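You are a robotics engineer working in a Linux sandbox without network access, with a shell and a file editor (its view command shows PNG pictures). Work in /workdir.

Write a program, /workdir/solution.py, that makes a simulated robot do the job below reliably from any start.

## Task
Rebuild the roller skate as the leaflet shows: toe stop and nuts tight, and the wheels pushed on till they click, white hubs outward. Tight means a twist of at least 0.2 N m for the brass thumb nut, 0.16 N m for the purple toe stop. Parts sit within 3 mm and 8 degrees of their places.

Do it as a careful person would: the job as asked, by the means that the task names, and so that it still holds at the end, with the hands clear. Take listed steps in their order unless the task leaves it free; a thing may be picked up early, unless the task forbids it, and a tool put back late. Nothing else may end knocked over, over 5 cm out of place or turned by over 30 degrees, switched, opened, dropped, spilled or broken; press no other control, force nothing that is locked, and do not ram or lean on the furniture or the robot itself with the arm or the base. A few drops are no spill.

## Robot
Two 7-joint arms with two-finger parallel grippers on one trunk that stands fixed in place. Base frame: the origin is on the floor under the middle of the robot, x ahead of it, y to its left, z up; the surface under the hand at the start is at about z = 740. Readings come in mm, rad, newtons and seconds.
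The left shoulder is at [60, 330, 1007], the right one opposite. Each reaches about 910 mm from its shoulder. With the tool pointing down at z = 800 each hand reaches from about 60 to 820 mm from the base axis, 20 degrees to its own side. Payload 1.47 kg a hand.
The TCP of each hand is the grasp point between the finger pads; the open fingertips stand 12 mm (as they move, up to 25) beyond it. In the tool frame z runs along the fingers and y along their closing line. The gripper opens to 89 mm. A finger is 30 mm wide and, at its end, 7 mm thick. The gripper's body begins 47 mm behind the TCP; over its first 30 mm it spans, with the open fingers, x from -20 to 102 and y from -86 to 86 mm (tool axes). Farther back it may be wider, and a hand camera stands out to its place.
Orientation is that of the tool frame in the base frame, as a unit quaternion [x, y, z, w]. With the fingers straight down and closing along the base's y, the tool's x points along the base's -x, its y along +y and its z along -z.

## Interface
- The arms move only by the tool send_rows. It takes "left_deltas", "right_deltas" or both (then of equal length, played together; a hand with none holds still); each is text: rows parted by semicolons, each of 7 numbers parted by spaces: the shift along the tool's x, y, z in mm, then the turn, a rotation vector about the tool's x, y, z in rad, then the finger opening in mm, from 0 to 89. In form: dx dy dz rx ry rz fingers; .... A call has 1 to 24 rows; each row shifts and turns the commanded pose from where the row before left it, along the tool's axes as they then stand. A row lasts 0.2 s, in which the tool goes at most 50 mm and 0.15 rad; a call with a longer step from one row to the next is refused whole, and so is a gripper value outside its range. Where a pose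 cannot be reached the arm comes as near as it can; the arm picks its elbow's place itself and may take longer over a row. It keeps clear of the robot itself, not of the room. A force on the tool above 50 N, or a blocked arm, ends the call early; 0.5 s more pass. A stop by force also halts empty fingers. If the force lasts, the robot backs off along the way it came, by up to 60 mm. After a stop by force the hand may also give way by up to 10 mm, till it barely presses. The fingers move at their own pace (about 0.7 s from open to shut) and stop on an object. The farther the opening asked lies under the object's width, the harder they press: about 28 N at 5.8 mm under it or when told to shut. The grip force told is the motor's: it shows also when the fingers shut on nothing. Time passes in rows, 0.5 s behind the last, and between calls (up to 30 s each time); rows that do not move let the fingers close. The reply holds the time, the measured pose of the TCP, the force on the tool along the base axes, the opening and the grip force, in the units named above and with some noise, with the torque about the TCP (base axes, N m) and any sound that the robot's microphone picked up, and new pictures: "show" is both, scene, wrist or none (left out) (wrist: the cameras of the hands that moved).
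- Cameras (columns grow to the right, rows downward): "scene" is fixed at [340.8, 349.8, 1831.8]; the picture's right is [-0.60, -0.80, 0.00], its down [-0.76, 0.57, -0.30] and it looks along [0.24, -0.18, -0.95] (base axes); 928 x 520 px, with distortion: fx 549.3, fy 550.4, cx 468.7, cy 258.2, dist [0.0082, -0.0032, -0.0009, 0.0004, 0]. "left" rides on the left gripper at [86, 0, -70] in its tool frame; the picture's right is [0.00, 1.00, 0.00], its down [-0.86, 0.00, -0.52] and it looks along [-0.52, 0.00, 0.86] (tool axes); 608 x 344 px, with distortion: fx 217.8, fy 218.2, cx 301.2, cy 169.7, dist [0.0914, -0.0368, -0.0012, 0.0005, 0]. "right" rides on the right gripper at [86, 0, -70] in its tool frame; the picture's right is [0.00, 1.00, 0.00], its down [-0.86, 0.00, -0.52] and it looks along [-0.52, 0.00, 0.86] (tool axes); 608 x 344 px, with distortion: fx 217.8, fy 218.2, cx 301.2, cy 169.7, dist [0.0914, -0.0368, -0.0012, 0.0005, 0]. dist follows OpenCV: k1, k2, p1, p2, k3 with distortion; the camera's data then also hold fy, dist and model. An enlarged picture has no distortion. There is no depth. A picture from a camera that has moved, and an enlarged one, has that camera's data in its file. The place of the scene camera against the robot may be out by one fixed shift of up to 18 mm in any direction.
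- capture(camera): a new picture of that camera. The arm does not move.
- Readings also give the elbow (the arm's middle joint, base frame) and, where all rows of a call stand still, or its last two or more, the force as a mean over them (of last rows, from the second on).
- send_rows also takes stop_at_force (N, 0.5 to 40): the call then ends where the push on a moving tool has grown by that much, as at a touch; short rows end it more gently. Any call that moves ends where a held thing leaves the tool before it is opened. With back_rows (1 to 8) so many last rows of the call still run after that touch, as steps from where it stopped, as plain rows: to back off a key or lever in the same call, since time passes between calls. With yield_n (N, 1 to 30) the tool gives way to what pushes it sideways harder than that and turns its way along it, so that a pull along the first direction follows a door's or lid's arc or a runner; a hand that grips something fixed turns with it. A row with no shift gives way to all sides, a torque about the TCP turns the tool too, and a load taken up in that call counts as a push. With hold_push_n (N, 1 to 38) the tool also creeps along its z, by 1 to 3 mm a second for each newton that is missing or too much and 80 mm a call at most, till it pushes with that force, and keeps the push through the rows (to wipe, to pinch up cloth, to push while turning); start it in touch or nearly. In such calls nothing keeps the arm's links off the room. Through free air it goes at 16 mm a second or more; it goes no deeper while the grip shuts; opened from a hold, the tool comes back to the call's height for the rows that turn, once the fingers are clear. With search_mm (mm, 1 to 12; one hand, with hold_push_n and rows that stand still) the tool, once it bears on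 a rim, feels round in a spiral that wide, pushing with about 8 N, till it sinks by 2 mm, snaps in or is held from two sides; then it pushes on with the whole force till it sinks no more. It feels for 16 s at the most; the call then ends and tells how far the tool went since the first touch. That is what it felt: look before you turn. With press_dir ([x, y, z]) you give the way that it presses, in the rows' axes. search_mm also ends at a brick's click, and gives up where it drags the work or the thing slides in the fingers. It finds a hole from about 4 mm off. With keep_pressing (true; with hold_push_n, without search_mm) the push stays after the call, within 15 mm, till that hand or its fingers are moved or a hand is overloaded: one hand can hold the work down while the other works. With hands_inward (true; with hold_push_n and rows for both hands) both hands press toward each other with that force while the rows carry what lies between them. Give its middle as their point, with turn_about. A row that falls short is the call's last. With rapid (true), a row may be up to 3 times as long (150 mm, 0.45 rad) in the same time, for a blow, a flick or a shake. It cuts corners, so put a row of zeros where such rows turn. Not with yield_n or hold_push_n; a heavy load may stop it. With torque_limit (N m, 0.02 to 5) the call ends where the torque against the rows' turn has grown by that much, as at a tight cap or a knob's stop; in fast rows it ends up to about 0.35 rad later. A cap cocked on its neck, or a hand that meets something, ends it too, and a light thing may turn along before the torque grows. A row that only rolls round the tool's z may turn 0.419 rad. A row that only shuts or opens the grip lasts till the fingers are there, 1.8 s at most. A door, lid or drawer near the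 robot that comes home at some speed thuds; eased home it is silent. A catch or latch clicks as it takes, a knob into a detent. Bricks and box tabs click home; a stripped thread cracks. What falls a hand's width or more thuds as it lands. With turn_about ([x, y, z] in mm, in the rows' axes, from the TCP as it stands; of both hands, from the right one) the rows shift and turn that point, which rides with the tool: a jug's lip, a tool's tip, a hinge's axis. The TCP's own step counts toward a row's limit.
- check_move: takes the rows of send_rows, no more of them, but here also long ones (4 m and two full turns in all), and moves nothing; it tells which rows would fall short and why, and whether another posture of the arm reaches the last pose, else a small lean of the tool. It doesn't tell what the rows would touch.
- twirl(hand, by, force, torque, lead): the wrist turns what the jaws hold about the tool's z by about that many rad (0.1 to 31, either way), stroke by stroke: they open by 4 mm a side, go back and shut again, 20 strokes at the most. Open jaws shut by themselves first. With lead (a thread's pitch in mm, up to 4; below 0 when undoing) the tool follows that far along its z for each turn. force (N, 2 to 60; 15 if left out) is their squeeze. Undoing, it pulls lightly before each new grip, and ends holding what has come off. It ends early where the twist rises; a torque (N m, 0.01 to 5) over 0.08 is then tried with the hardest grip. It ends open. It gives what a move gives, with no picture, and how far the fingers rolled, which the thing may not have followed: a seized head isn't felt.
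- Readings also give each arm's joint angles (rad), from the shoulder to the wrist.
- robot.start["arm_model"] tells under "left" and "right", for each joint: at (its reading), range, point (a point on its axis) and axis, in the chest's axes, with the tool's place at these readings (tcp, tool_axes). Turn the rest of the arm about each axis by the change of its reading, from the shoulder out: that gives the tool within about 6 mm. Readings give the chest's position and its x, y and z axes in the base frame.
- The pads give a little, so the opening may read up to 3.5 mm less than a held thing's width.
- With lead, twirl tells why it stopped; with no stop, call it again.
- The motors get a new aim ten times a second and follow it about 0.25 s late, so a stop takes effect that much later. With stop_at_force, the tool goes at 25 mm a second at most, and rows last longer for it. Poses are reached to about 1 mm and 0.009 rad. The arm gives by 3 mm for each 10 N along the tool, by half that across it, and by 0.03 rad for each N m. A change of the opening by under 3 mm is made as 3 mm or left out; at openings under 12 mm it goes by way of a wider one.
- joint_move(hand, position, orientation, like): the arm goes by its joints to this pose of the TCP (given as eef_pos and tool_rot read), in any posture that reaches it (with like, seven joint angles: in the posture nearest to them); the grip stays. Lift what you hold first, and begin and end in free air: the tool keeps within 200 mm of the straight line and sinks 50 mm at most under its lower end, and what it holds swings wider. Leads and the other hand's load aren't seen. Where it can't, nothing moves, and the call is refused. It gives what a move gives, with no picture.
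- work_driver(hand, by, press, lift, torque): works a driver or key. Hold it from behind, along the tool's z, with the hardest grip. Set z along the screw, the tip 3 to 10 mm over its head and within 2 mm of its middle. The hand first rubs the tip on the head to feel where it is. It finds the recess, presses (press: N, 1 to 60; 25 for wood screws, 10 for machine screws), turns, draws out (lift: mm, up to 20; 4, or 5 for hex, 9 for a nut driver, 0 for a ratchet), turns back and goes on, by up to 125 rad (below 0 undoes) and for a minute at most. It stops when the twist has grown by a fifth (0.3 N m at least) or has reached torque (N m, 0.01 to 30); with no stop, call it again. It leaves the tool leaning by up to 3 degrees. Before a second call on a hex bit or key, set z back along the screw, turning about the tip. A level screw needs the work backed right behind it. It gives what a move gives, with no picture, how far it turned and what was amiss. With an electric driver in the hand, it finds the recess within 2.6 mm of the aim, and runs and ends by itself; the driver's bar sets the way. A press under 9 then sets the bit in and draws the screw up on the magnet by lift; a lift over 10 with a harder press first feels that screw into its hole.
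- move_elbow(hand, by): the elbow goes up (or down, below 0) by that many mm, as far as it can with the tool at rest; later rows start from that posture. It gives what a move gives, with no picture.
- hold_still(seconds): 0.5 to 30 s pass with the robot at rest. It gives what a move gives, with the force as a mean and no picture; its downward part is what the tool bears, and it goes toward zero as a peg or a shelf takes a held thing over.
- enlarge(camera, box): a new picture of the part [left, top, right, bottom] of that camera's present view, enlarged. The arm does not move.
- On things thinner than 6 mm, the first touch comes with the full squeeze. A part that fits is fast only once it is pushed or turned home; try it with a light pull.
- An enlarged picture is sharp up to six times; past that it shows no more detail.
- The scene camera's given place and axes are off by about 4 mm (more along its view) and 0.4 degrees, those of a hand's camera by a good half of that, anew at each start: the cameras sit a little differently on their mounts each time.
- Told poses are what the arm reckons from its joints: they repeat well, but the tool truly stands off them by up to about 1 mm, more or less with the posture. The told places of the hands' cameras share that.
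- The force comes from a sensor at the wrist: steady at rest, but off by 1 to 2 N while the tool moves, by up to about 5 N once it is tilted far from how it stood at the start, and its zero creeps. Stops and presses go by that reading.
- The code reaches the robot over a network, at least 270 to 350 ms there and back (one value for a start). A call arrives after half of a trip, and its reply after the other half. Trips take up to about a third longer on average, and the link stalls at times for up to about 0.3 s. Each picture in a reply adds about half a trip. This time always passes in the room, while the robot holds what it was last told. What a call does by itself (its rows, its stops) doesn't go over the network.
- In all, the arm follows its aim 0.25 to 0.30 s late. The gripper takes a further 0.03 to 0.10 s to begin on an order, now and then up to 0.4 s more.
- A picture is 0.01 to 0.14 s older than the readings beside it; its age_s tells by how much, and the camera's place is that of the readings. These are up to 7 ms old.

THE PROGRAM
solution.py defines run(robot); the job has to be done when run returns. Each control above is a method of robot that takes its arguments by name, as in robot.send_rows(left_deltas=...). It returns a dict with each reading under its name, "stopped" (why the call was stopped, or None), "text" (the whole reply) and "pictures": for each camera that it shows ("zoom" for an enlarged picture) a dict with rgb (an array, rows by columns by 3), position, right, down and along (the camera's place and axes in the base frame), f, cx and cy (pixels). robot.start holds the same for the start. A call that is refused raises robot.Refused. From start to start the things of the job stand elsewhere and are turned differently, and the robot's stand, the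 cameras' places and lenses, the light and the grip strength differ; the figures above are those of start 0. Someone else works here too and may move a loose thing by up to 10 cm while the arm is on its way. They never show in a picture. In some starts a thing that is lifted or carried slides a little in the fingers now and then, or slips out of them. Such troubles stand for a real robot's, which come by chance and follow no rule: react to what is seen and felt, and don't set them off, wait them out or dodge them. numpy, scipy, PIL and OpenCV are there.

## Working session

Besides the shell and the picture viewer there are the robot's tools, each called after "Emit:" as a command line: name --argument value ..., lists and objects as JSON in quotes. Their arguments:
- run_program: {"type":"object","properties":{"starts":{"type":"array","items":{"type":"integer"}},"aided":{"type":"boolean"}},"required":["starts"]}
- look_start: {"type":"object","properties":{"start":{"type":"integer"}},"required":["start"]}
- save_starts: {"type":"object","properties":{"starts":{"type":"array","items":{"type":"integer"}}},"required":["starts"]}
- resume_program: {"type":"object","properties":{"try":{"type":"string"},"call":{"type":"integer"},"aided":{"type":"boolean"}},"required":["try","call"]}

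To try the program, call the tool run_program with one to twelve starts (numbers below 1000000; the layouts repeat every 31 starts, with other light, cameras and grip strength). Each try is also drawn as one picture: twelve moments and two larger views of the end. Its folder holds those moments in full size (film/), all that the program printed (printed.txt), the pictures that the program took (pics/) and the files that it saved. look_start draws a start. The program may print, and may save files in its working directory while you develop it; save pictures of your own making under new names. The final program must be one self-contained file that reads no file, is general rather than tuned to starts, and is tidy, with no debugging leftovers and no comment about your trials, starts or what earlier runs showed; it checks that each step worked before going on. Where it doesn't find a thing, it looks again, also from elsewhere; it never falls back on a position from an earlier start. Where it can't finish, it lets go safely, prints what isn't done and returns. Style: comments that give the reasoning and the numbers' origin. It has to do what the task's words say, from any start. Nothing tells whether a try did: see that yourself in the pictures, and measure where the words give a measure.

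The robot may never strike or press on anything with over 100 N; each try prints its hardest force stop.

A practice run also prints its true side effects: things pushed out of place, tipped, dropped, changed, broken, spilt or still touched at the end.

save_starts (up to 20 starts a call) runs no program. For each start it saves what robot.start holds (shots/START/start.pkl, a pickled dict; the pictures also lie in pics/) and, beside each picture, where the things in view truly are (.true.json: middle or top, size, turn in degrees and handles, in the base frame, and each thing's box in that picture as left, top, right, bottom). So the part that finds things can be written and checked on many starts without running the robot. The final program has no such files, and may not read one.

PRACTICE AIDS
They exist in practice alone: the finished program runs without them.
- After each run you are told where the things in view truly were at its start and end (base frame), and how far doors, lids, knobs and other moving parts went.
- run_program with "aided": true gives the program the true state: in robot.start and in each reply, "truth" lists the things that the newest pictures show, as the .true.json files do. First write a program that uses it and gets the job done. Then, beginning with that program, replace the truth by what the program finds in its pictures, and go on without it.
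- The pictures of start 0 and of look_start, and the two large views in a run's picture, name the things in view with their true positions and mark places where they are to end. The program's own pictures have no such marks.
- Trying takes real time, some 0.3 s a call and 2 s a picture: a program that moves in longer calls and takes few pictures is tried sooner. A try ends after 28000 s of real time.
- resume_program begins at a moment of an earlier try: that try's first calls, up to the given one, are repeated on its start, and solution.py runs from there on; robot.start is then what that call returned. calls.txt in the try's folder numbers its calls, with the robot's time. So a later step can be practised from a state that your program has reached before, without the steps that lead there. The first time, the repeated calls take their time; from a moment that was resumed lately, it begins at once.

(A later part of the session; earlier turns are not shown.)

```bash
cd /workdir/dev; cat head.py plan.py run.py
```

```text
"""Rebuilds the roller skate in the leaflet's order: toe stop, washers, orange cushions, trucks, blue cushions,
washers, thumb nuts, wheels.

Things are measured by fitting the edges of simple models to the hand cameras' pictures. Each part is looked at
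again just before it is gripped, is sighted together with its pin, slid on by feel, and checked in a picture once the
hand has let go. Threads are tightened against the wrist's torque reading; wheels are pushed till they click.
A part that has been moved or has slipped out is searched for, and turned over if it lies the wrong way.
"""


# ---------------------------------------------------------------- grips and places

Grip = collections.namedtuple('Grip', 'cost T width')  # T is the tool's pose in the part's frame


def tilted(azimuth, tilt):
    """Fingers down, then leaning by `tilt` toward the camera's side, which lies along `azimuth`."""
    return spin(azimuth * Z) @ np.diag([1.0, -1, -1]) @ spin(tilt * Y)


def pinch(cost, R, width, at=(0, 0, 0), past=0.0):
    """A grip with the fingertips some mm `past` the point `at`."""
    return Grip(cost, pose(at + (past - fingertip(width)) * R[:, 2], R), width)


def rim_grips(kind, low, tilts=range(0, 51, 10)):
    """Across a part that lies flat, with the fingers' lowest corner `low` mm over its underside.

    Leaning gives the reach that the far kingpin needs; at about 40 degrees the camera looks straight down.
    """
    return [pinch(((tilt - 38) / 25) ** 2, R, kind.width, (tilt / 7.5 - 6, 0, low - kind.height / 2) + 15 * R[:, 0])
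            for tilt in tilts for R in [tilted(0, rad(tilt))]]


def side_grips(kind):
    """Level fingers just fit between sole and axle; on a part that leans off the plate they reach lower."""
    return [grip for low in (2.4, 0.4, -1.6) for grip in rim_grips(kind, low, (60, 70, 75, 80, 85, 90))]


def tread_grips():
    """Across the tread from the white side, so that the push runs through the middle of the pads."""
    return [pinch(((tilt - 55) / 40) ** 2, tilted(0, -rad(tilt)), WHEEL.width, past=18)
            for tilt in (45, 55, 65, 77, 90)]


def axle_grips(leans, rolls, past, out=31.5, width=TRUCK.width):
    """On either end of the truck's tube, where the fingers pass its block and ring. Shallow ones cost more."""
    return [pinch(((lean - 10) / 30) ** 2 + min((roll / 35) ** 2, 2) + 12 / past - 0.75,
                  spin(rad(roll) * Y) @ tilted(-end * math.pi / 2, rad(lean)), width,
                  AXLE + end * (out + min(abs(lean), 20) * past / 72) * Y, past)
            for end, lean, roll in itertools.product((-1, 1), leans, rolls)]


def all_round_grips(width, azimuth=0.0, past=0.0):
    """Across a ring or cylinder from every side, a little past its axis."""
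    return [pinch(3.0, R, width, past=max(past, 5 * abs(R[0, 2])))
            for tilt in range(-180, 180, 10) for R in [tilted(azimuth, rad(tilt))]]


def pivot_grips():
    """On the pivot of a truck that lies upside down, with the fingers' lowest corner just short of its block."""
    return [pinch(3.0, R, 7.2, (36, 0, -6) + min(tilt / 2, 13) * R[:, 0]) for tilt in range(0, 61, 15)
            for azimuth in range(0, 360, 20) for R in [spin(math.pi * X) @ tilted(rad(azimuth), rad(tilt))]]


def face_grips(kind):
    """On the flat faces of a round part that lies on its side; the shallow ones get over low things beside it."""
    return [pinch(5 - past / 8, np.c_[side * Y, -side * Z, -X], kind.height, past=past)
            for side in (-1, 1) for past in (3, -5)]


def poke(tilt, lean):
    """The shut fingers with their lowest edge on a point. Leaning sideways, the hand gets best under an overhang."""
    R = tilted(0, rad(tilt)) @ spin(rad(lean) * X)
    return pinch((tilt + abs(lean)) / 30, R, 0.0, R @ (np.sign(R[2].round(3)) * (15, 7.5, 0)))


# A washer stands free on its peg and overhangs its seat, so the fingers may reach below it. The others
# lie on the board and come to lie on something wider. The toe stop's cone ends 11.5 mm up.
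GRIPS = {WASHER: rim_grips(WASHER, -2.5), ORANGE: rim_grips(ORANGE, 2.7), BLUE: rim_grips(BLUE, 2.7),
         NUT: rim_grips(NUT, 2.7), TOE_STOP: rim_grips(TOE_STOP, 12), WHEEL: tread_grips(),
         TRUCK: axle_grips(range(-10, 31, 10), range(-40, 41, 10), 16)}
# For parts that have been moved or dropped: more grips that can fit them, and some that can only shift them.
ROLLS, LEANS = range(-180, 180, 10), range(-30, 46, 15)
MORE_GRIPS = {kind: grips + all_round_grips(kind.width) for kind, grips in GRIPS.items()}
MORE_GRIPS[WASHER] += rim_grips(WASHER, 1.2)
MORE_GRIPS[TRUCK] = axle_grips([0], ROLLS, 3) + axle_grips(LEANS, ROLLS, 8) + axle_grips(LEANS, ROLLS, 14)
ODD_GRIPS = {kind: face_grips(kind) + side_grips(kind) * (kind.height < 15) for kind in GRIPS}
# A truck also by its pivot or bare axle; by the very tips, where axle or tube lie flat on the top; and by its ring.
ODD_GRIPS[TRUCK] = pivot_grips() + axle_grips((0, 15), ROLLS, 8, 52.5, 7.6)
ODD_GRIPS[TRUCK] += [grip for end in ((52.5, 7.6), ()) for grip in axle_grips([0], range(-180, 180, 5), 2, *end)]
ODD_GRIPS[TRUCK] += [grip for azimuth in (-20, 0, 20, 160, 180, 200) for grip in all_round_grips(29.2, rad(azimuth), 4)]
FINGERTIPS = [poke(tilt, lean) for tilt in (5, 25, 45, 58) for lean in (-35, 0, 35)]
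TURN_STEP = rad(10)
TURNS = [pose(R=spin(k * TURN_STEP * Z)) for k in range(36)]
# The twist (N m) is the task's; pitch and length are measured.
Thread = collections.namedtuple('Thread', 'twist pitch length')
THREADS = {NUT: Thread(0.2, 1.5, 8.7), TOE_STOP: Thread(0.16, 1.8, 7.3)}
SPREAD = 20.0   # how much wider than a part the fingers come at it
LET_GO = 11.0   # and how much wider they leave it, where there is less room


def drawn_back(kind, T):
    """The shift that frees open fingers at T, if one of them may lie under the part; else they just rise."""
    return -20 * T[:3, 2] * (kind is TRUCK or abs(T[2, 1]) > 0.3)


def turns_of(kind):
    """The turns about its own axis that leave a part as it was."""
    return TURNS[:1] if kind is TRUCK else TURNS


def ups_within_reach(grip):
    """Directions in a part's frame that can point up while this grip holds it over a top, the most upright first."""
    ups = [spin(rad(angle) * Y)[:, 2] for angle in sorted(range(-165, 181, 15), key=abs)]
    return [up for up in ups if grip.T[:3, 2] @ up < -0.6] or ups


def awkwardness(up):
    """The cost of letting a part go with this direction up; from 30 degrees or less it still settles upright."""
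    return (math.acos(min(up[2], 1)) / rad(15)) ** 2


class Part:
    """T is None while the part is in a hand or missing; it is then looked for from its `last` pose outward."""

    def __init__(self, kind, T):
        self.kind, self.T, self.last, self.slot = kind, T, T, None

    def solids(self):
        return self.kind.shape.placed(self.T)


class Slot:
    """A part's place on its `host` (the skate, or the truck in another slot), and the pin it slides onto.

    T is the seated part's pose on the host; it comes in along its own z and meets the pin `entry` mm before.
    """

    def __init__(self, name, kind, T, entry, host=None):
        self.name, self.kind, self.T, self.entry, self.host = f'{name} {kind.name}'.strip(), kind, T, entry, host
        self.part, self.fitter, self.fast = None, None, False  # fast: felt to be tight, or heard to click
        radius, flat = {TOE_STOP: (4.0, 3.0), WHEEL: (3.8, 3.0)}.get(kind, (4.87, 4.0))
        end = entry - kind.height / 2
        self.pin = Shape([post(radius, end - 11, end - 1.3), post(flat, end - 2, end, drawn=False)],
                         [(0, 0, end, flat)])
        self.pin_end = np.array([0, 0, end])


def leaflet():
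    """The slots in the leaflet's order. Within a step the far one comes first, while the way to it is free."""
    slots = [Slot('', TOE_STOP, pose((STUD_X, 0, BOSS_TOP + TOE_STOP.height / 2)), STUD_TOP - BOSS_TOP)]
    z = SEAT_TOP
    for layer, kind in (('lower ', WASHER), ('', ORANGE), ('', TRUCK), ('', BLUE), ('upper ', WASHER), ('', NUT)):
        for end, yaw in (('rear', 0), ('front', math.pi)):  # both pivots point away from the skate's middle
            slots.append(Slot(layer + end, kind, pose((KINGPIN_X[end], 0, z + kind.height / 2), spin(yaw * Z)),
                              KINGPIN_TOP - z))
        z += kind.height
    for truck in [s for s in slots if s.kind is TRUCK]:
        for side in (1, -1):
            T = pose((AXLE_X, side * (WHEEL_SEAT + WHEEL.height / 2), AXLE_Z), frame(side * Y))
            hand = 'left' if side * truck.T[1, 1] > 0 else 'right'
            slots.append(Slot(f'{truck.name.split()[0]} {hand}', WHEEL, T, AXLE_END - WHEEL_SEAT, truck))
    return slots


@functools.cache
def hand_points(narrow, wide):
    """Points on the hand with its fingers at two openings, and the room that each of them needs.

    Errors are about 1 mm at the fingertips and grow toward the wrist, whose outline is known less well.
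    """
    points = np.concatenate([skin(finger_solids(narrow)[::4], 7), skin(finger_solids(wide)[::4], 7),
                             skin(finger_solids(wide), 16), skin(HAND_BODY, 24)])
    return points, 1 + 0.06 * np.maximum(fingertip(wide) - 15 - points[:, 2], 0)


class Planner:
    """Rates tool poses for one arm among the given solids: the lower the better, inf if impossible."""

    def __init__(self, arm, solids, outward):
        self.arm, self.solids, self.outward = arm, solids, outward
        reach = np.array([np.abs(s.T[:3, :3]) @ s.half for s in solids])
        middles = np.array([s.T[:3, 3] for s in solids])
        self.lows, self.highs = middles - reach, middles + reach

    def strain(self, poses):
        """The cost of reaching each pose, and the elbow's and the wrist's place there."""
        chain = self.arm.chain
        q, miss = chain.solve(poses)
        joints = chain.forward(q)[1]
        spare = chain.length - np.linalg.norm(joints[:, 4] - chain.shoulder, axis=1)
        room = np.minimum(q - chain.low, chain.high - q).min(1)
        # The robot stalls when less than about 10 mm of stretch are left, and may flip a wrist that is straight.
        cost = (30 / np.maximum(spare, 1)) ** 2 + (0.25 / np.maximum(room, 0.01)) ** 2
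        cost += 0.04 / (q[:, 5] ** 2 + 0.03) + 0.2 * (q[:, [2, 4]] ** 2).sum(1)
        return np.where((miss < 1) & (spare > 15) & (room > 0.12), cost, np.inf), joints[:, 3:5]

    def crowding(self, T, limbs, hand, way):
        """The cost of how near the hand comes to things at T, and on the way there (a list of shifts)."""
        local, needs = hand
        points = apply(T, local)
        # What stands behind the kit (the leaflet, leaning back) is not measured: keep out of there if possible.
        beyond = ((points - T[:3, 3]) @ (self.outward - 0.4 * Z)).max()
        radii, needs = np.r_[np.zeros(len(local)), np.full(5, 65)], np.r_[needs, np.full(5, 12)]
        points, ample = np.r_[points, np.linspace(*limbs, 5)], (radii + 4 * needs)[:, None]
        room = 4.0  # in units of the need; more than this counts as ample
        for shift in way:
            # Only points that come near a solid's bounding box are worth measuring.
            lows, highs = points + shift - ample, points + shift + ample
            for k in np.flatnonzero(((self.lows < highs.max(0)) & (self.highs > lows.min(0))).all(1)):
                near = np.flatnonzero(lows[:, 2] < self.highs[k, 2])
                near = near[((lows[near] < self.highs[k]) & (highs[near] > self.lows[k])).all(1)]
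                if len(near):
                    gaps = self.solids[k].distance(points[near] + shift) - radii[near]
                    room = min(room, (gaps / needs[near]).min())
                if room <= 1:
                    return np.inf
        return 3 / room ** 2 + max(0, beyond - 35) / 25

    def room_for(self, points):
        """How far these points are from the nearest solid, if that is under 10 mm."""
        near = ((self.lows < points.max(0) + 10) & (self.highs > points.min(0) - 10)).all(1)
        return min((self.solids[k].distance(points).min() for k in np.flatnonzero(near)), default=10.0)

    def table(self, stands, grips):
        """The tool's poses for each grip on the part in each of its `stands`, with their strains and limbs."""
        poses = np.array(stands)[None] @ np.array([grip.T for grip in grips])[:, None]
        costs, limbs = np.full(poses.shape[:2], np.inf), np.zeros(poses.shape[:2] + (2, 3))
        down = poses[..., 2, 2] < 0.1  # no hand can come from below
        if down.any():
            costs[down], limbs[down] = self.strain(poses[down])
        return zip(grips, poses, costs, limbs)

    def best(self, kind, stands, grips, spread, way, extra=0.0):
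        """For each grip the cheapest stand, as (cost, its index). `way` must be free, and its end in reach."""
        ends, found = self.table([shifted(T, way[-1]) for T in stands], grips), []
        for (grip, poses, costs, limbs), (_, _, end_costs, _) in zip(self.table(stands, grips), ends):
            best, hand = (np.inf, 0), hand_points(grip.width + 6, grip.width + spread)
            costs = costs + 0.3 * end_costs + extra
            for k in costs.argsort():
                if costs[k] + 0.8 >= best[0]:  # crowding adds 0.2 at the least, and seldom under 0.8
                    break
                back = drawn_back(kind, poses[k])
                shifts = [np.zeros(3)] * bool(back.any()) + [back + shift for shift in way]
                best = min(best, (costs[k] + self.crowding(poses[k], limbs[k], hand, shifts), k))
            found.append(best)
        return found

    def widest(self, stands, grips, way):
        """For each grip the longest free arc round a thread, as (cost, its first stand's index, its angle)."""
        found = []
        for grip, poses, costs, limbs in self.table(stands, grips):
            hand, middle, ends = hand_points(grip.width + 6, grip.width + LET_GO), costs.argmin(), []
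            for direction in (1, -1):
                n = -1
                while n < 10:  # 100 degrees either way: the last joint then stays well inside its range
                    k = (middle + direction * (n + 1)) % len(poses)
                    if costs[k] > 1.2 or self.crowding(poses[k], limbs[k], hand, way) > 3:
                        break
                    n += 1
                ends.append(n)
            arc, within = sum(ends) * TURN_STEP, (middle + np.arange(-ends[1], ends[0] + 1)) % len(poses)
            found.append((6 / arc + 4 * costs[within].mean(), within[-1], arc) if arc > 0.8 else (np.inf, 0, 0.0))
        return found


def run(robot):
    job = Job(robot)
    try:
        job.survey()
        for slot in job.slots:
            job.fill(slot)
        job.inspect()
    except (Defeat, robot.Refused) as why:
        print(f'Giving up: {why}.')
    finally:
        job.leave()
    print(f'Not done: {"; ".join(job.undone())}.' if job.undone() else 'Done: the skate is rebuilt.')
```

```bash
cd /workdir/dev; cat arm.py harness.py
```

```text
# ---------------------------------------------------------------- the arms

OUT_OF_REACH = 'out of reach'  # the reply's words for a row that fell short


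class Trouble(Exception):
    """A step that did not work out, but may be tried again."""


class Defeat(Exception):
    """What ends the job."""


class Chain:
    """An arm's joints as robot.start gives them. It works on whole stacks of postures at once."""

    def __init__(self, start, name):
        model = start['arm_model'][name]
        chest = pose(start['chest position'], np.transpose(start['chest axes']))
        self.rest = np.array(model['at'])
        self.low, self.high = np.transpose(model['range'])
        self.points = apply(chest, model['point'])
        self.axes = unit(np.array(model['axis']) @ chest[:3, :3].T)
        self.tool = chest @ pose(model['tcp'], spin(rotvec_of(np.transpose(model['tool_axes']))))
        self.shoulder = self.points[0]
        self.length = np.linalg.norm(self.points[[3, 4]] - self.points[[1, 3]], axis=1).sum()

    def forward(self, q):
        """The tool's poses, and each joint's point and axis."""
        T, points, axes = np.tile(np.eye(4), (len(q), 1, 1)), [], []
        for point, axis, angles in zip(self.points, self.axes, (q - self.rest).T):
            points.append(T[:, :3, :3] @ point + T[:, :3, 3])
            axes.append(T[:, :3, :3] @ axis)
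            link = np.tile(np.eye(4), (len(q), 1, 1))
            link[:, :3, :3] = Rotation.from_rotvec(angles[:, None] * axis).as_matrix()
            link[:, :3, 3] = point - link[:, :3, :3] @ point
            T = T @ link
        return T @ self.tool, np.stack(points, 1), np.stack(axes, 1)

    def solve(self, targets):
        """Elbow-up postures for these tool poses, and by how many mm each misses."""
        out = targets[:, :3, 3] - 200 * targets[:, :3, 2] - self.shoulder
        q = np.tile([0, 0.2, 0, 1.6, 0, 1.0, 0], (len(targets), 1))
        q[:, 0] = np.arctan2(out[:, 1], out[:, 0]) * np.sign(self.axes[0, 2])
        T, _, axes = self.forward(q)
        between = T[:, :3, :3].transpose(0, 2, 1) @ targets[:, :3, :3]
        roll = np.arctan2(between[:, 1, 0] - between[:, 0, 1], between[:, 0, 0] + between[:, 1, 1])
        q[:, 6] = roll * np.sign(axes[0, 6] @ T[0, :3, 2])
        for pull in np.r_[np.full(22, 0.15), np.zeros(8)]:
            T, points, axes = self.forward(q)
            error = np.c_[(targets[:, :3, 3] - T[:, :3, 3]) / 300,
                          rotvec_of(targets[:, :3, :3] @ T[:, :3, :3].transpose(0, 2, 1))]
            Jt = np.concatenate([np.cross(axes, T[:, None, :3, 3] - points) / 300, axes], 2)
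            J = Jt.transpose(0, 2, 1)
            untwist = -pull * q * (0, 0, 1, 0, 1, 0, 0)  # the spare freedom keeps upper arm and forearm untwisted
            rest = error[..., None] - J @ untwist[..., None]
            step = untwist + (Jt @ np.linalg.solve(J @ Jt + 2e-3 * np.eye(6), rest))[..., 0]
            step *= np.minimum(1, 0.4 / np.maximum(np.abs(step).max(1, keepdims=True), 1e-9))
            q = np.clip(q + step, self.low, self.high)
        return q, 300 * np.linalg.norm(error, axis=1)


class Arm:
    """One arm with its gripper and camera. T is the measured pose of the tool, `aim` the commanded one."""

    def __init__(self, robot, name):
        self.robot, self.name = robot, name
        self.chain = Chain(robot.start, name)
        self.clicks = 0
        self.read(robot.start)
        self.aim, self.opening = self.T, OPEN
        self.lens = robot.start['pictures'][name]
        self.mount = self.told_mount = inverse(self.T) @ camera_of(self.lens)

    def read(self, reply):
        own = {key[len(self.name) + 1:]: value for key, value in reply.items() if key.startswith(self.name)}
        self.T = pose(own['eef_pos'], Rotation.from_quat(own['tool_rot']).as_matrix())
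        self.joints, self.gap = np.array(own['joint angles']), own['finger_gap']
        self.force, self.torque = np.array(own['wrist_force']), np.array(own['torque'])
        self.stopped = reply['stopped'] or (OUT_OF_REACH if OUT_OF_REACH in reply['text'] else None)
        self.clicks += any(text.startswith('heard') and ('snap' in text or 'click' in text)
                           for text in reply['text'].splitlines())
        trace(self, reply)  #D

    def send(self, rows, **options):
        text = '; '.join(' '.join(f'{n:.4f}' for n in (*row, self.opening)) for row in rows)
        self.read(self.robot.send_rows(**{f'{self.name}_deltas': text}, **options))

    def move(self, *poses, step=40.0, turn=0.13, rest=True, **options):
        """Commands the tool through these poses in straight lines; returns why it stopped early, if it did."""
        rows, aim = [], self.aim
        for begin, end in zip((aim,) + poses, poses):
            shift, rotvec = end[:3, 3] - begin[:3, 3], rotvec_of(end[:3, :3] @ begin[:3, :3].T)
            n = max(1, math.ceil(max(np.linalg.norm(shift) / step, np.linalg.norm(rotvec) / turn)))
            for k in range(1, n + 1):
                row = inverse(aim) @ pose(begin[:3, 3] + shift * k / n, spin(rotvec * k / n) @ begin[:3, :3])
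                # The robot rounds rows to 0.1 mm; rounding here lets the next row make up for it.
                rows.append(np.r_[row[:3, 3].round(1), rotvec_of(row[:3, :3]).round(4)])
                aim = aim @ pose(rows[-1][:3], spin(rows[-1][3:]))
        if rest and (np.linalg.norm(rows[-1][:3]) > 12 or np.linalg.norm(rows[-1][3:]) > 0.15):
            rows += [np.zeros(6)] * 2  # after a fast row the arm needs 0.9 s to come to rest
        for k in range(0, len(rows), 24):
            self.send(rows[k:k + 24], **options)
            if self.stopped:
                break
        self.aim = self.T if self.stopped else aim
        return self.stopped

    def press(self, direction, rows, **options):
        """Goes along `direction`, at 3 mm a row, till it pushes with 6 N; eases off and returns where it got."""
        free = self.force
        self.send([np.zeros(6)] * rows, hold_push_n=6, press_dir=(direction @ self.T[:3, :3]).tolist(), **options)
        reached = self.T
        self.ease(free)
        return reached

    def ease(self, free):
        """Gives way till the force reads as it did in free air, so that the hand won't spring when it lets go."""
        for _ in range(5):
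            self.aim, load = self.T, self.force - free
            if np.linalg.norm(load) < 2.5:
                return
            self.move(shifted(self.aim, 0.4 * load), rest=False)
        self.aim = self.T

    def swing(self, T):
        """Goes by the joints, which also untwists the arm."""
        like = self.chain.solve(T[None])[0][0]
        try:
            self.read(self.robot.joint_move(hand=self.name, position=T[:3, 3].tolist(), like=like.tolist(),
                                            orientation=Rotation.from_matrix(T[:3, :3]).as_quat().tolist()))
            self.aim = self.T if self.stopped else T
        except self.robot.Refused as refusal:
            print('REFUSED', refusal)  #D
            self.move(T)  # both ends are high up, so the straight way is free too

    def fingers(self, opening):
        self.opening = opening
        self.send([np.zeros(6)])

    def view_from(self, T, picture=None):
        """The hand's camera with the tool at T; without a picture it serves to tell what would be seen."""
        return View(picture or self.lens, T @ self.mount, [s.moved(T) for s in finger_solids(self.gap, 0.8)])

    def look(self, points=None):
        """A new picture of the hand's camera, enlarged so as just to hold these points if any are given."""
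        if points is None:
            picture = self.robot.capture(camera=self.name)['pictures'][self.name]
        else:
            picture = enlarged(self.robot, self.name, self.view_from(self.T), points)
        self.T = camera_of(picture) @ inverse(self.told_mount)  # the arm creeps by up to 1 mm after a move
        return self.view_from(self.T, picture)

    def find_camera(self):
        """The camera sits a few mm off its told place; its own fingertips, which are known, show by how much."""
        self.fingers(44)
        shape, tip = pads_shape(self.gap), fingertip(self.gap)
        view = self.look(apply(self.T, [(x, y, tip + z) for x in (-19, 19) for y in (-35, 35) for z in (-20, 5)]))
        view.screens, along = [], view.axes[2]
        starts = [T for depth in range(-6, 7, 3)
                  for _, T in search(shape, shifted(self.T, depth * along), view, 7, across=along)]
        score, T = best_fit(shape, starts, [view], (3, 3, 3, FIXED, FIXED, FIXED), pull=10)
        print('calib', self.name, round(score, 2), (self.T[:3, 3] - T[:3, 3]) @ self.T[:3, :3]); save_fit('pads', view, [(shape, T)])  #D
        if score > 0.35:
            self.mount = inverse(T) @ self.T @ self.mount
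        return score > 0.35


def enlarged(robot, camera, view, points):
    uv = view.project(points)
    low, high = uv.min(0), uv.max(0)
    half = view.size / 2 * np.clip(((high - low) / view.size).max(), 1 / 6, 1)  # sharp up to six times
    middle = np.clip((low + high) / 2, half, view.size - half)
    corners = np.r_[middle - half, middle + half]
    return robot.enlarge(camera=camera, box=[int(n) for n in corners])['pictures']['zoom']


def around(point, radius):
    """The corners of an octahedron: enough to frame a ball in a picture."""
    return point + radius * np.r_[np.eye(3), -np.eye(3)]

HOLD = False
PROBE = False
STEPS, MORE = 8, 0.15
class Counting:
    def __init__(self, robot, start, n): self._r, self.start, self.n = robot, start, n
    def __getattr__(self, name):
        f = getattr(self._r, name)
        if name == 'Refused': return f
        def call(**kw):
            self.n += 1
            return f(**kw)
        return call
KINDS = {k.name: k for k in (WASHER, ORANGE, BLUE, NUT, TOE_STOP, WHEEL, TRUCK)}
def checkpoint(job):
    st = dict(n=job.robot.n, start=job.robot.start, skate=job.skate, fixtures=[(s.T, s.half, s.is_round) for s in job.fixtures], boards=job.boards,
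              parts=[(p.kind.name, p.T, job.slots.index(p.slot) if p.slot else None, p.last, p.last[:3, 3]) for p in job.parts],
              fast=[s.fast for s in job.slots], arms=[(a.aim, a.mount, a.opening) for a in job.arms], busy=job.arms.index(job.busy) if job.busy else None)
    pickle.dump(st, open(f'ck{job.robot.n}.pkl', 'wb')); print('CHECKPOINT', job.robot.n)
def restore(robot, file, live=True):
    st = pickle.load(open(file, 'rb'))
    job = Job(Counting(robot, st['start'], st['n']))
    job.skate = st['skate']
    if 'boards' not in st:
        stub_survey(job, 0); job.skate = st['skate']
        st['parts'] = [p + (q.home, q.near) for p, q in zip(st['parts'], job.parts)]; job.parts = []
    else:
        job.boards = st['boards']
        for T, side in zip(job.boards, (1, -1)): job.fixtures += board_layout(side)[1].placed(T)
    for name, T, k, home, near in st['parts']:
        p = Part(KINDS[name], home); job.parts.append(p); p.T, p.last = T, T if T is not None else pose(near)
        if k is not None: p.slot = job.slots[k]; p.slot.part = p
    for s, f in zip(job.slots, st.get('fast', [bool(s.part) for s in job.slots])): s.fast = f
    for a, s in zip(job.arms, st['arms']):
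        a.aim, a.mount, a.opening = s
        if live: a.send([np.zeros(6)])
    job.busy = None if st['busy'] is None else job.arms[st['busy']]
    return job
def find_checkpoint(robot):
    import glob
    if robot.start['time'] < 1: return ''
    best = []
    for f in glob.glob('/workdir/runs/*/ck*.pkl'):
        n = int(f.split('ck')[-1][:-4])
        try: lines = open(os.path.dirname(f) + '/calls.txt').read().splitlines()
        except OSError: continue
        t = [float(l.split()[1]) for l in lines if l.split()[0] == str(n)]
        if t and abs(t[0] - robot.start['time']) < 60:
            st = pickle.load(open(f, 'rb'))
            best.append((sum(np.linalg.norm(a[0][:3, 3] - robot.start[s + '_eef_pos']) for a, s in zip(st['arms'], ('left', 'right'))) + 0.1 * abs(t[0] - robot.start['time']), f))
    print('NOTE resuming', min(best))
    assert min(best)[0] < 8
    return min(best)[1]
```

```bash
cd /workdir/runs; ls | tail -30; grep -n "slipped\|== front nut\|== rear nut\|felt\|stray \|two looks" 061_start111/log.txt | cut -c1-200 | head -60
```

```text
055_start96
055_start97
055_start98
055_start99
056_start99
057_start93
058_start101
058_start102
058_start103
058_start104
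058_start105
058_start106
058_start107
058_start108
058_start109
058_start110
059_start111
059_start112
059_start113
059_start114
059_start115
059_start116
059_start117
059_start124
059_start125
059_start126
059_start127
059_start128
060_start111
061_start111
8:  stray 0.61 [677.1  108.32 963.31] [-0.06  0.02  1.  ]
10:  two looks 0.55 [676.62 108.22 962.1 ] [-0.  0.  1.] leaning 0.61 [677.03 108.17 963.13] [-0.06 -0.01  1.  ]
20:front brass thumb nut: the brass thumb nut slipped out of the fingers; trying again
25:  stray 0.62 [677.2  108.28 963.57] [-0.06 -0.01  1.  ]
27:  two looks 0.57 [676.62 108.19 962.1 ] [-0.  0.  1.] leaning 0.62 [677.16 108.26 963.47] [-0.06 -0.    1.  ]
37:front brass thumb nut: the brass thumb nut slipped out of the fingers; trying again
42:  stray 0.61 [677.04 108.34 963.76] [-0.06 -0.    1.  ]
44:  two looks 0.56 [676.5  108.28 962.37] [-0.  0.  1.] leaning 0.61 [677.02 108.33 963.75] [-0.06 -0.    1.  ]
54:front brass thumb nut: the brass thumb nut slipped out of the fingers; trying again
59:  stray 0.61 [677.31 108.34 963.89] [-0.07 -0.    1.  ]
61:  two looks 0.55 [676.85 108.32 962.82] [-0.01  0.    1.  ] leaning 0.61 [677.33 108.35 963.96] [-0.07 -0.01  1.  ]
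72:front brass thumb nut: the brass thumb nut slipped out of the fingers; trying again
77:  stray 0.61 [677.16 108.31 963.64] [-0.06  0.02  1.  ]
79:  two looks 0.54 [676.77 108.24 962.85] [-0.  0.  1.] leaning 0.6 [677.11 108.28 963.48] [-0.06 -0.    1.  ]
98:  felt 9.25 [-0.22  1.57  9.19]
```

```bash
cd /workdir/dev; cat dbg.py quiet.py brief.sh; sed -n 1,259p models.py
```

```text
import pickle, os, time as _time
np.set_printoptions(precision=2, suppress=True, linewidth=200)
TRACE = [True]
_n = [0]
_seen = set()
def trace(arm, reply):
    if not TRACE[0] or not hasattr(arm, 'aim'): return
    import inspect
    names = [f.function for f in inspect.stack(0)[2:6]]
    names = [n for n in names if n not in ('send', 'run', '<module>')][:3]
    extra = [l for l in reply['text'].split('\n') if not l.startswith(('left_', 'right_', 'time', 'chest', 'left joints allow', 'right joints allow'))]
    print(f"{reply['time']:.1f} {arm.name[0]} {'<'.join(names)} p{arm.T[:3,3].round(1)} F{arm.force} M{arm.torque} g{arm.gap} q{' '.join('%.1f' % v for v in arm.joints)}", *extra)
def save_fit(name, view, items, note=''):
    im = view.rgb.copy()
    for it in items:
        _, uv, n = view.outline(it[0], it[1], it[2] if len(it) > 2 else (), spacing=6)
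        for u in uv[view.inside(uv)]:
            cv2.circle(im, tuple(int(round(a * 16)) for a in u), 14, (0, 255, 0), -1, cv2.LINE_AA, 4)
    cv2.putText(im, note, (4, im.shape[0] - 6), 0, 0.45, (255, 255, 0), 1, cv2.LINE_AA)
    _n[0] += 1
    pickle.dump((view.rgb, view.eye, view.axes, view.f, view.centre, view.dist, [(s.T, s.half, s.is_round) for s in view.screens], [it[1] for it in items]), open(f'v{_n[0]:03d}_{name}.pkl'.replace(' ', '_'), 'wb'))
    cv2.imwrite(f'f{_n[0]:03d}_{name}.jpg'.replace(' ', '_'), im[..., ::-1], [cv2.IMWRITE_JPEG_QUALITY, 88])
def deg(R): return np.degrees(rotvec_of(R[:3, :3]))

import builtins as _b
_log = [None]
def print(*a, **k):
    if _log[0] is None: _log[0] = open('log.txt', 'w', buffering=1)
    _b.print(*a, file=_log[0])
    s = str(a[0]) if a else ''
    if 'trying again' in s or s.startswith(('DEFEAT', 'ALL DONE', 'Not done', 'Done', '== turn', '== hand', 'NOTE')): _b.print(*a)
#!/bin/bash
# brief.sh run : log without the per-call trace
grep -v -E '^[0-9]+\.[0-9] [lr] |^  push |^  hub' /workdir/runs/$1/log.txt | sed 's/array//g; s/  */ /g' | cut -c1-190


# ---------------------------------------------------------------- the kit
# Sizes are those of the kit's parts, measured with the hand cameras.

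TABLE_Z = 740.0     # the task's height of the top; every grip and fit measures its own heights
PLATE_HEIGHT = 160.0
BOARD_THICKNESS = 10.0

# Skate frame: the middle of the plate's top between the kingpins, x toward the heel, z up.
KINGPIN_X = {'front': -42.0, 'rear': 42.0}
SEAT_TOP, KINGPIN_TOP = 8.0, 58.0
STUD_X, BOSS_TOP, STUD_TOP = -111.0, 14.0, 26.0


def skate_shape():
    solids = [box((-121, 103), (-19.6, 19.6), (-3, 0)),
              post(10.7, 0, BOSS_TOP - 0.4, STUD_X), post(4, BOSS_TOP, STUD_TOP - 1.3, STUD_X),
              post(3, BOSS_TOP, STUD_TOP, STUD_X, drawn=False),
              # sole, boot and stand matter only as things to keep clear of
              post(44, -45, -4, -88, drawn=False), box((-88, 122), (-46, 46), (-45, -4), False),
              box((-108, 0), (-34, 34), (-62, -45), False), box((-50, 0), (-38, 38), (-95, -45), False),
              box((0, 122), (-47, 47), (-PLATE_HEIGHT, -45), False)]
    circles = [(STUD_X, 0, STUD_TOP, 3.0)]
    for x in KINGPIN_X.values():
        cup = x + math.copysign(36, x)
        solids += [post(12.2, 0, SEAT_TOP - 0.5, x), post(4.55, SEAT_TOP, 46, x),
                   post(4.87, 46, KINGPIN_TOP - 1.3, x), post(4, 46, KINGPIN_TOP, x, drawn=False),
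                   post(8, 0, 13.8, cup)]
        circles += [(x, 0, KINGPIN_TOP, 4.0), (cup, 0, 13.8, 5.7)]
    return Shape(solids, circles)


SKATE = skate_shape()


class Kind:
    """One sort of part. `width` is what the fingers span.

    `ups` are the directions in its own frame that can point up as it lies on a level top.
    """

    def __init__(self, name, shape, width, height, colour, ups=(Z, X)):
        self.name, self.shape, self.width, self.height = name, shape, width, height
        self.colour, self.ups, self.two_sided = colour, unit(ups), len(ups) > 2
        self.skin = skin(shape.solids, 6)
        self.middle = self.skin.mean(0)
        self.radius = np.linalg.norm(self.skin - self.middle, axis=1).max()

    def lying(self, up, at, yaw=0.0):
        """Its pose with its middle over the point `at` and its lowest point as high as that."""
        R = spin(yaw * Z) @ frame(up).T
        return pose(at - R @ self.middle * (1, 1, 0) - (self.skin @ up).min() * Z, R)

    def lies(self, at):
        """All its poses at rest there, close enough together that one of them fits."""
        yaws = np.radians(np.arange(0, 360, 6))
        return [self.lying(up, at, yaw) for up in self.ups
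                for yaw in (yaws if self is TRUCK or abs(up[2]) < 1 else [0])]

    def tumbles(self, T):
        """Poses in the place of T that it can take when it leans on something; a truck keeps its axle's bearing."""
        rolls = np.radians(np.arange(0, 360, 30))
        if self is not TRUCK:
            return [pose(T[:3, 3], spin(yaw * Z) @ spin(rad(tilt) * Y))
                    for yaw in rolls for tilt in range(15, 180 if self is TOE_STOP else 90, 20)]
        return [pose(apply(T, AXLE) - R @ AXLE, R) for end in (-1, 1) for pitch in (-0.4, 0, 0.4) for roll in rolls
                for R in [spin((bearing(T[:3, 1]) + end * math.pi / 2) * Z) @ spin(pitch * X) @ spin(roll * Y)]]


def ring(name, height, radius, flat, chamfer, colour, drawn=True, ups=(Z, X)):
    """`flat` is the radius of its faces; over the height `chamfer` it widens from there to the full radius."""
    end, bore = height / 2, 5.33
    shape = Shape([post(radius, chamfer - end, end - chamfer, drawn=drawn, bore=bore),
                   post(flat, -end, end, drawn=False, bore=bore)],
                  [(0, 0, z, r) for z in (-end, end) for r in (bore, flat)])
    return Kind(name, shape, 2 * radius, height, colour, ups)


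# Round parts have their origin in the middle and z along the hole: up on the skate, or outward for a wheel.
OVER = pose(R=spin(math.pi * X))
WASHER = ring('steel washer', 5.0, 13.4, 12.7, 0.75, 'steel')
ORANGE = ring('orange cushion', 12.0, 12.4, 11.95, 0.8, 'warm', 'outline')
BLUE = ring('blue cushion', 11.0, 12.35, 11.95, 0.9, 'blue', 'outline')
NUT = ring('brass thumb nut', 11.0, 13.0, 12.8, 0.6, 'warm', 'outline', (Z, X, -Z))
TOE_STOP = Kind('toe stop', Shape([post(19, -4, 12.6), post(15.8, 0, 15.5, drawn=False),  # rubber, chamfer, cone
                                   post(19, -15.5, -4, taper=0.7)],
                                  [(0, 0, 15.5, 15.8), (0, 0, -15.5, 5.0)]),
                38.0, 31.0, 'purple', (Z, X, -Z))
WHEEL = Kind('wheel', Shape([post(26.85, -11.8, 11.8, drawn='outline'),  # tread, then the rounded sides
                             post(25.1, -15, 15, drawn=False)],
                            [(0, 0, z, r) for z in (-15, 15) for r in (25.1, 17)]  # the sides' rims, hubs and bore
                            + [(0, 0, -15, 5.4), (0, 0, 15, 4.1)]),
             54.0, 30.0, 'pink', (Z, X, -Z))

# Truck frame: the middle of its ring, x toward the pivot, y along the axle.
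AXLE_X, AXLE_Z, TUBE_END, AXLE_END = 24.0, 12.0, 35.5, 63.3
AXLE, WHEEL_SEAT = np.array([AXLE_X, 0, AXLE_Z]), 36.0
TRUCK = Kind('truck', Shape([post(14.58, -3, 3, bore=5.45),
                             rod(6.9, (AXLE_X, -TUBE_END, AXLE_Z), (AXLE_X, TUBE_END, AXLE_Z)),
                             rod(3.8, (AXLE_X, -AXLE_END, AXLE_Z), (AXLE_X, AXLE_END, AXLE_Z)),
                             box((28, 41), (-11.2, 11.2), (-2, 14)),  # block, link to the ring, pivot
                             box((12, 30), (-8, 8), (-3, 3), False),
                             post(3.6, -22, 0, 36, drawn='outline')], [(0, 0, s, 5.45) for s in (-3, 3)]),
             14.0, 6.0, 'steel',
             # upright on its stand; off that it rests on pivot, ring and one axle end, on its block, or upside down
             (Z, (0.39, 0.43, 0.81), (0.39, -0.43, 0.81), -X, (0.38, 0, -0.92)))


def board_layout(side):
    """The parts on a board and the board itself, from its top under the blue cushion, x away from the wheels.

    side: +1 where the nut lies toward +y, -1 for the mirror image. Washers and the truck stand on raised pegs.
    """
    parts = [(kind, pose((0, side * y, z))) for kind, y, z in
             ((WASHER, -110, 10.5), (ORANGE, -55, 6), (BLUE, 0, 5.5), (WASHER, 55, 10.5), (NUT, 113, 5.5))]
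    parts.append((TRUCK, pose((-117, side * 68, 27.2))))
    parts += [(WHEEL, pose((-105, side * y, 30), frame(side * Y))) for y in (-113, -45)]
    solids = [box((-148, 38.5), (side * -143, side * 153), (-BOARD_THICKNESS, 0))]
    pegs = ((7, 8, 0, -110), (4, 17, 0, -110), (4, 12, 0, -55), (4, 12, 0, 0), (7, 8, 0, 55), (4, 17, 0, 55),
            (11, 24, -117, 68), (4, 35, -117, 68))
    solids += [post(radius, 0, top, x, side * y, drawn=False) for radius, top, x, y in pegs]
    solids += [box((x - 2.5, x + 2.5), (side * y - 21, side * y + 21), (0, 6), False)  # the wheels' rails
               for x in (-120, -90) for y in (-113, -45)]
    return parts, Shape(solids)


# ---------------------------------------------------------------- the hand
# Tool frame. The figures are the task's, with the outline filled in from pictures of the hand.

OPEN = 89.0


def fingertip(gap):
    """How far the fingertips stand beyond the TCP: they swing on 55 mm links, from 12 mm (open) to 25."""
    return math.sqrt(55 ** 2 - (gap / 2 - 9) ** 2) - 30


def finger_solids(gap, pad=0.0):
    g, tip = gap / 2, fingertip(gap)
    return [box((-half - pad, half + pad), (s * (g + y0 - pad), s * (g + y1 + pad)), (tip + z0, tip + z1 + pad))
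            for s in (-1, 1) for half, y0, y1, z0, z1 in
            ((15, 0, 7.5, -38, 0), (15, 5, 14, -42, -12), (12, 2, 25, -57, -36), (10, 10, 52, -100, -52))]


HAND_BODY = [box((-20, 20), (-45, 45), (-77, -47)), box((-32, 32), (-50, 50), (-135, -77)),
             post(44, -290, -135), box((-62, -30), (-18, 18), (-118, -72)),
             box((72, 103), (-15, 15), (-98, -64)), rod(7, (30, 0, -120), (86, 0, -80))]


def pads_shape(gap):
    """The fingertips as the hand's own camera sees them: a rubber pad on a plate."""
    g, tip = gap / 2, fingertip(gap)
    return Shape([box((-15, 15), (s * (g + y0), s * (g + y1)), (tip - 70, tip + z1))
                  for s in (-1, 1) for y0, y1, z1 in ((0, 2, -1.0), (2.2, 7.6, -0.15))])


# ---------------------------------------------------------------- finding things

# Hue from and to (degrees), saturation from and to, brightness from and to.
COLOURS = {'pink': (325, 363, 0.45, 1, 0.15, 1), 'purple': (268, 322, 0.3, 1, 0.1, 1),
           'blue': (195, 250, 0.3, 1, 0.1, 1), 'orange': (12, 30, 0.7, 1, 0.25, 1),
           'wood': (26, 46, 0.4, 0.85, 0.2, 1), 'steel': (0, 360, 0, 0.55, 0.1, 1),
           'warm': (5, 70, 0.25, 1, 0.1, 1)}  # orange and brass as they look in any light; their sizes differ


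def has_colour(rgb, name):
    hsv = cv2.cvtColor(np.atleast_2d(rgb).reshape(1, -1, 3).astype(np.float32) / 255, cv2.COLOR_RGB2HSV)
    h, s, v = hsv[0].T
    h0, h1, s0, s1, v0, v1 = COLOURS[name]
    return (((h - h0) % 360 <= h1 - h0) & (s >= s0) & (s <= s1) & (v >= v0) & (v <= v1)).reshape(np.shape(rgb)[:-1])


def colours_at(view, points):
    """The picture's colours where these points are; black outside it."""
    uv = view.project(points).astype(np.float32)
    flat = uv.reshape(-1, uv.shape[-2], 2) if uv.ndim > 2 else uv[None]
    return cv2.remap(view.rgb, flat[..., 0], flat[..., 1], cv2.INTER_LINEAR).reshape(uv.shape[:-1] + (3,))


def blobs(view, colour, z, least, most):
    """Patches of a colour whose area at the height z lies between the two (mm²): their middles at that height."""
    mask = cv2.morphologyEx(has_colour(view.rgb, colour).astype(np.uint8), cv2.MORPH_CLOSE, np.ones((3, 3)))
    _, _, stats, middles = cv2.connectedComponentsWithStats(mask)
    found = [(stat[cv2.CC_STAT_AREA], view.on_level(uv, z)) for stat, uv in zip(stats[1:], middles[1:]) if stat[4] > 4]
    found = [(area * view.pixel_size(p) ** 2, p) for area, p in found if np.hypot(*p[:2]) < 1150]
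    return [p for area, p in sorted(found, key=lambda f: -f[0]) if least < area < most]


def spot_boards(view):
    """Boards in a picture as (score, pose, side): from each blue patch, the turn that puts the rest in place."""
    z = TABLE_Z + BOARD_THICKNESS
    yaws = np.radians(np.arange(0, 360, 2))
    turns = Rotation.from_rotvec(yaws[:, None] * Z).as_matrix()
    patch = np.array([(x, y, 0) for x in (-8, 0, 8) for y in (-8, 0, 8)])
    signs = [('pink', patch + (-105, -113, 35)), ('pink', patch + (-105, -45, 35)), ('orange', patch + (0, -55, 12)),
             ('wood', np.array([(x, y, 0) for x in (-45, 28) for y in (-125, -60, 20, 85, 140)]))]
    found = []
    for blue in blobs(view, 'blue', z + BLUE.height, 150, 900)[:8]:
        origin = np.r_[blue[:2], z]
        for side in (-1, 1):
            placing = (turns * (1, side, 1)).transpose(0, 2, 1)
            score = np.mean([has_colour(colours_at(view, origin + points @ placing), colour).mean(1)
                             for colour, points in signs], 0)
            score = sum(np.roll(score, k) for k in range(-2, 3)) / 5
            found.append((float(score.max()), pose(origin, turns[score.argmax()]), side))
    return sorted((f for f in found if f[0] > 0.55), key=lambda f: -f[0])


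def strangeness(view, kind, point, boards, known):
    """How much each pixel round the point looks like a stray part, from 0 to 1.

    It must have the part's colour, lie on no `known` solid, and differ in tint from the boards, from the table
    and from what is usual round it. Tints are ratios of red, green and blue, which shadows hardly change.
    """
    size = view.pixel_size(point)
    light = np.log(cv2.GaussianBlur(view.rgb, (0, 0), 1).astype(np.float32) + 12)
    tint = np.clip(128 + 100 * (light - light.mean(2, keepdims=True)), 0, 255).astype(np.uint8)
    usual = [cv2.medianBlur(tint, 2 * min(int(55 / size), 100) + 1)]  # over twice a wheel's width
    for margin in (-20, 20):  # along the boards' edges: on the wood, and on the table
        rim = skin([box((-148 - margin, 38 + margin), (-148 - margin, 148 + margin), (-1, 0))], 12)
        rim = rim[(np.abs(rim[:, 0] + 55) > 92 + margin) | (np.abs(rim[:, 1]) > 147 + margin)]
        uv = view.project(np.concatenate([apply(board, rim) for board in boards]))
        uv = uv[view.inside(uv)].astype(int)
        usual += [np.median(tint[uv[:, 1], uv[:, 0]], 0)] if len(uv) > 10 else []
    unlike = np.min([np.linalg.norm(np.float32(tint) - other, axis=2) for other in usual], 0)
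    unlike = np.clip(unlike / 12 - 0.5, 0, 1)  # steel, the faintest, differs by 12 to 30
    strange = np.float32(unlike * has_colour(view.rgb, kind.colour))
    for solid in known + view.screens:
        hull = cv2.convexHull(np.clip(view.project(skin([solid], 10)), -3000, 3000).astype(np.int32))
        cv2.fillConvexPoly(strange, hull, 0)
    return cv2.morphologyEx(strange, cv2.MORPH_OPEN, np.ones((math.ceil(3.5 / size),) * 2))  # edges mix two tints


def suspects(view, strange, kind, point):
    """Up to six strange lumps within 170 mm of the point, at its height; the near ones count for more."""
    size, lumps = view.pixel_size(point), []
    blurred = cv2.GaussianBlur(strange, (0, 0), 7 / size)
    while blurred.max() > 0.12:
        _, most, _, at = cv2.minMaxLoc(blurred)
        spot = view.on_level(at, point[2])
        lumps.append((np.linalg.norm(spot - point), most, spot))
        cv2.circle(blurred, at, int((kind.radius + 10) / size), 0.0, -1)
    return [spot for away, _, spot in sorted(lumps, key=lambda lump: lump[0] / 300 - lump[1]) if away < 170][:6]


def white_side_out(view, T):
    """A wheel's pose with z toward its white hub: T itself, unless the picture clearly shows otherwise."""
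    side = math.copysign(1, (view.eye - T[:3, 3]) @ T[:3, 2])
    face = T[:3, 3] + side * WHEEL.height / 2 * T[:3, 2]
    rings = np.array([circle(face, T[:3, :3], r, r / 12)[0] for r in (12, 21)])  # 75 points each on hub and tyre
    hidden = np.any([finger.hides(view.eye, ring) for finger in view.screens for ring in rings], 0)
    seen = view.inside(view.project(rings)).all(0) & ~hidden
    if side * unit(view.eye - face) @ T[:3, 2] < 0.2 or seen.sum() < 20:
        return T
    hub, tyre = np.median(colours_at(view, rings[:, seen]), 1)
    print('  hub', side, round(side * unit(view.eye - face) @ T[:3, 2], 2), hub, tyre)  #D
    # A white hub is about as green as the pink beside it is red; a black one a fifth, or with a sheen nearly half.
    return T @ OVER if (hub[1] < 0.5 * tyre[0] if side > 0 else hub[1] > 0.62 * tyre[0]) else T
```

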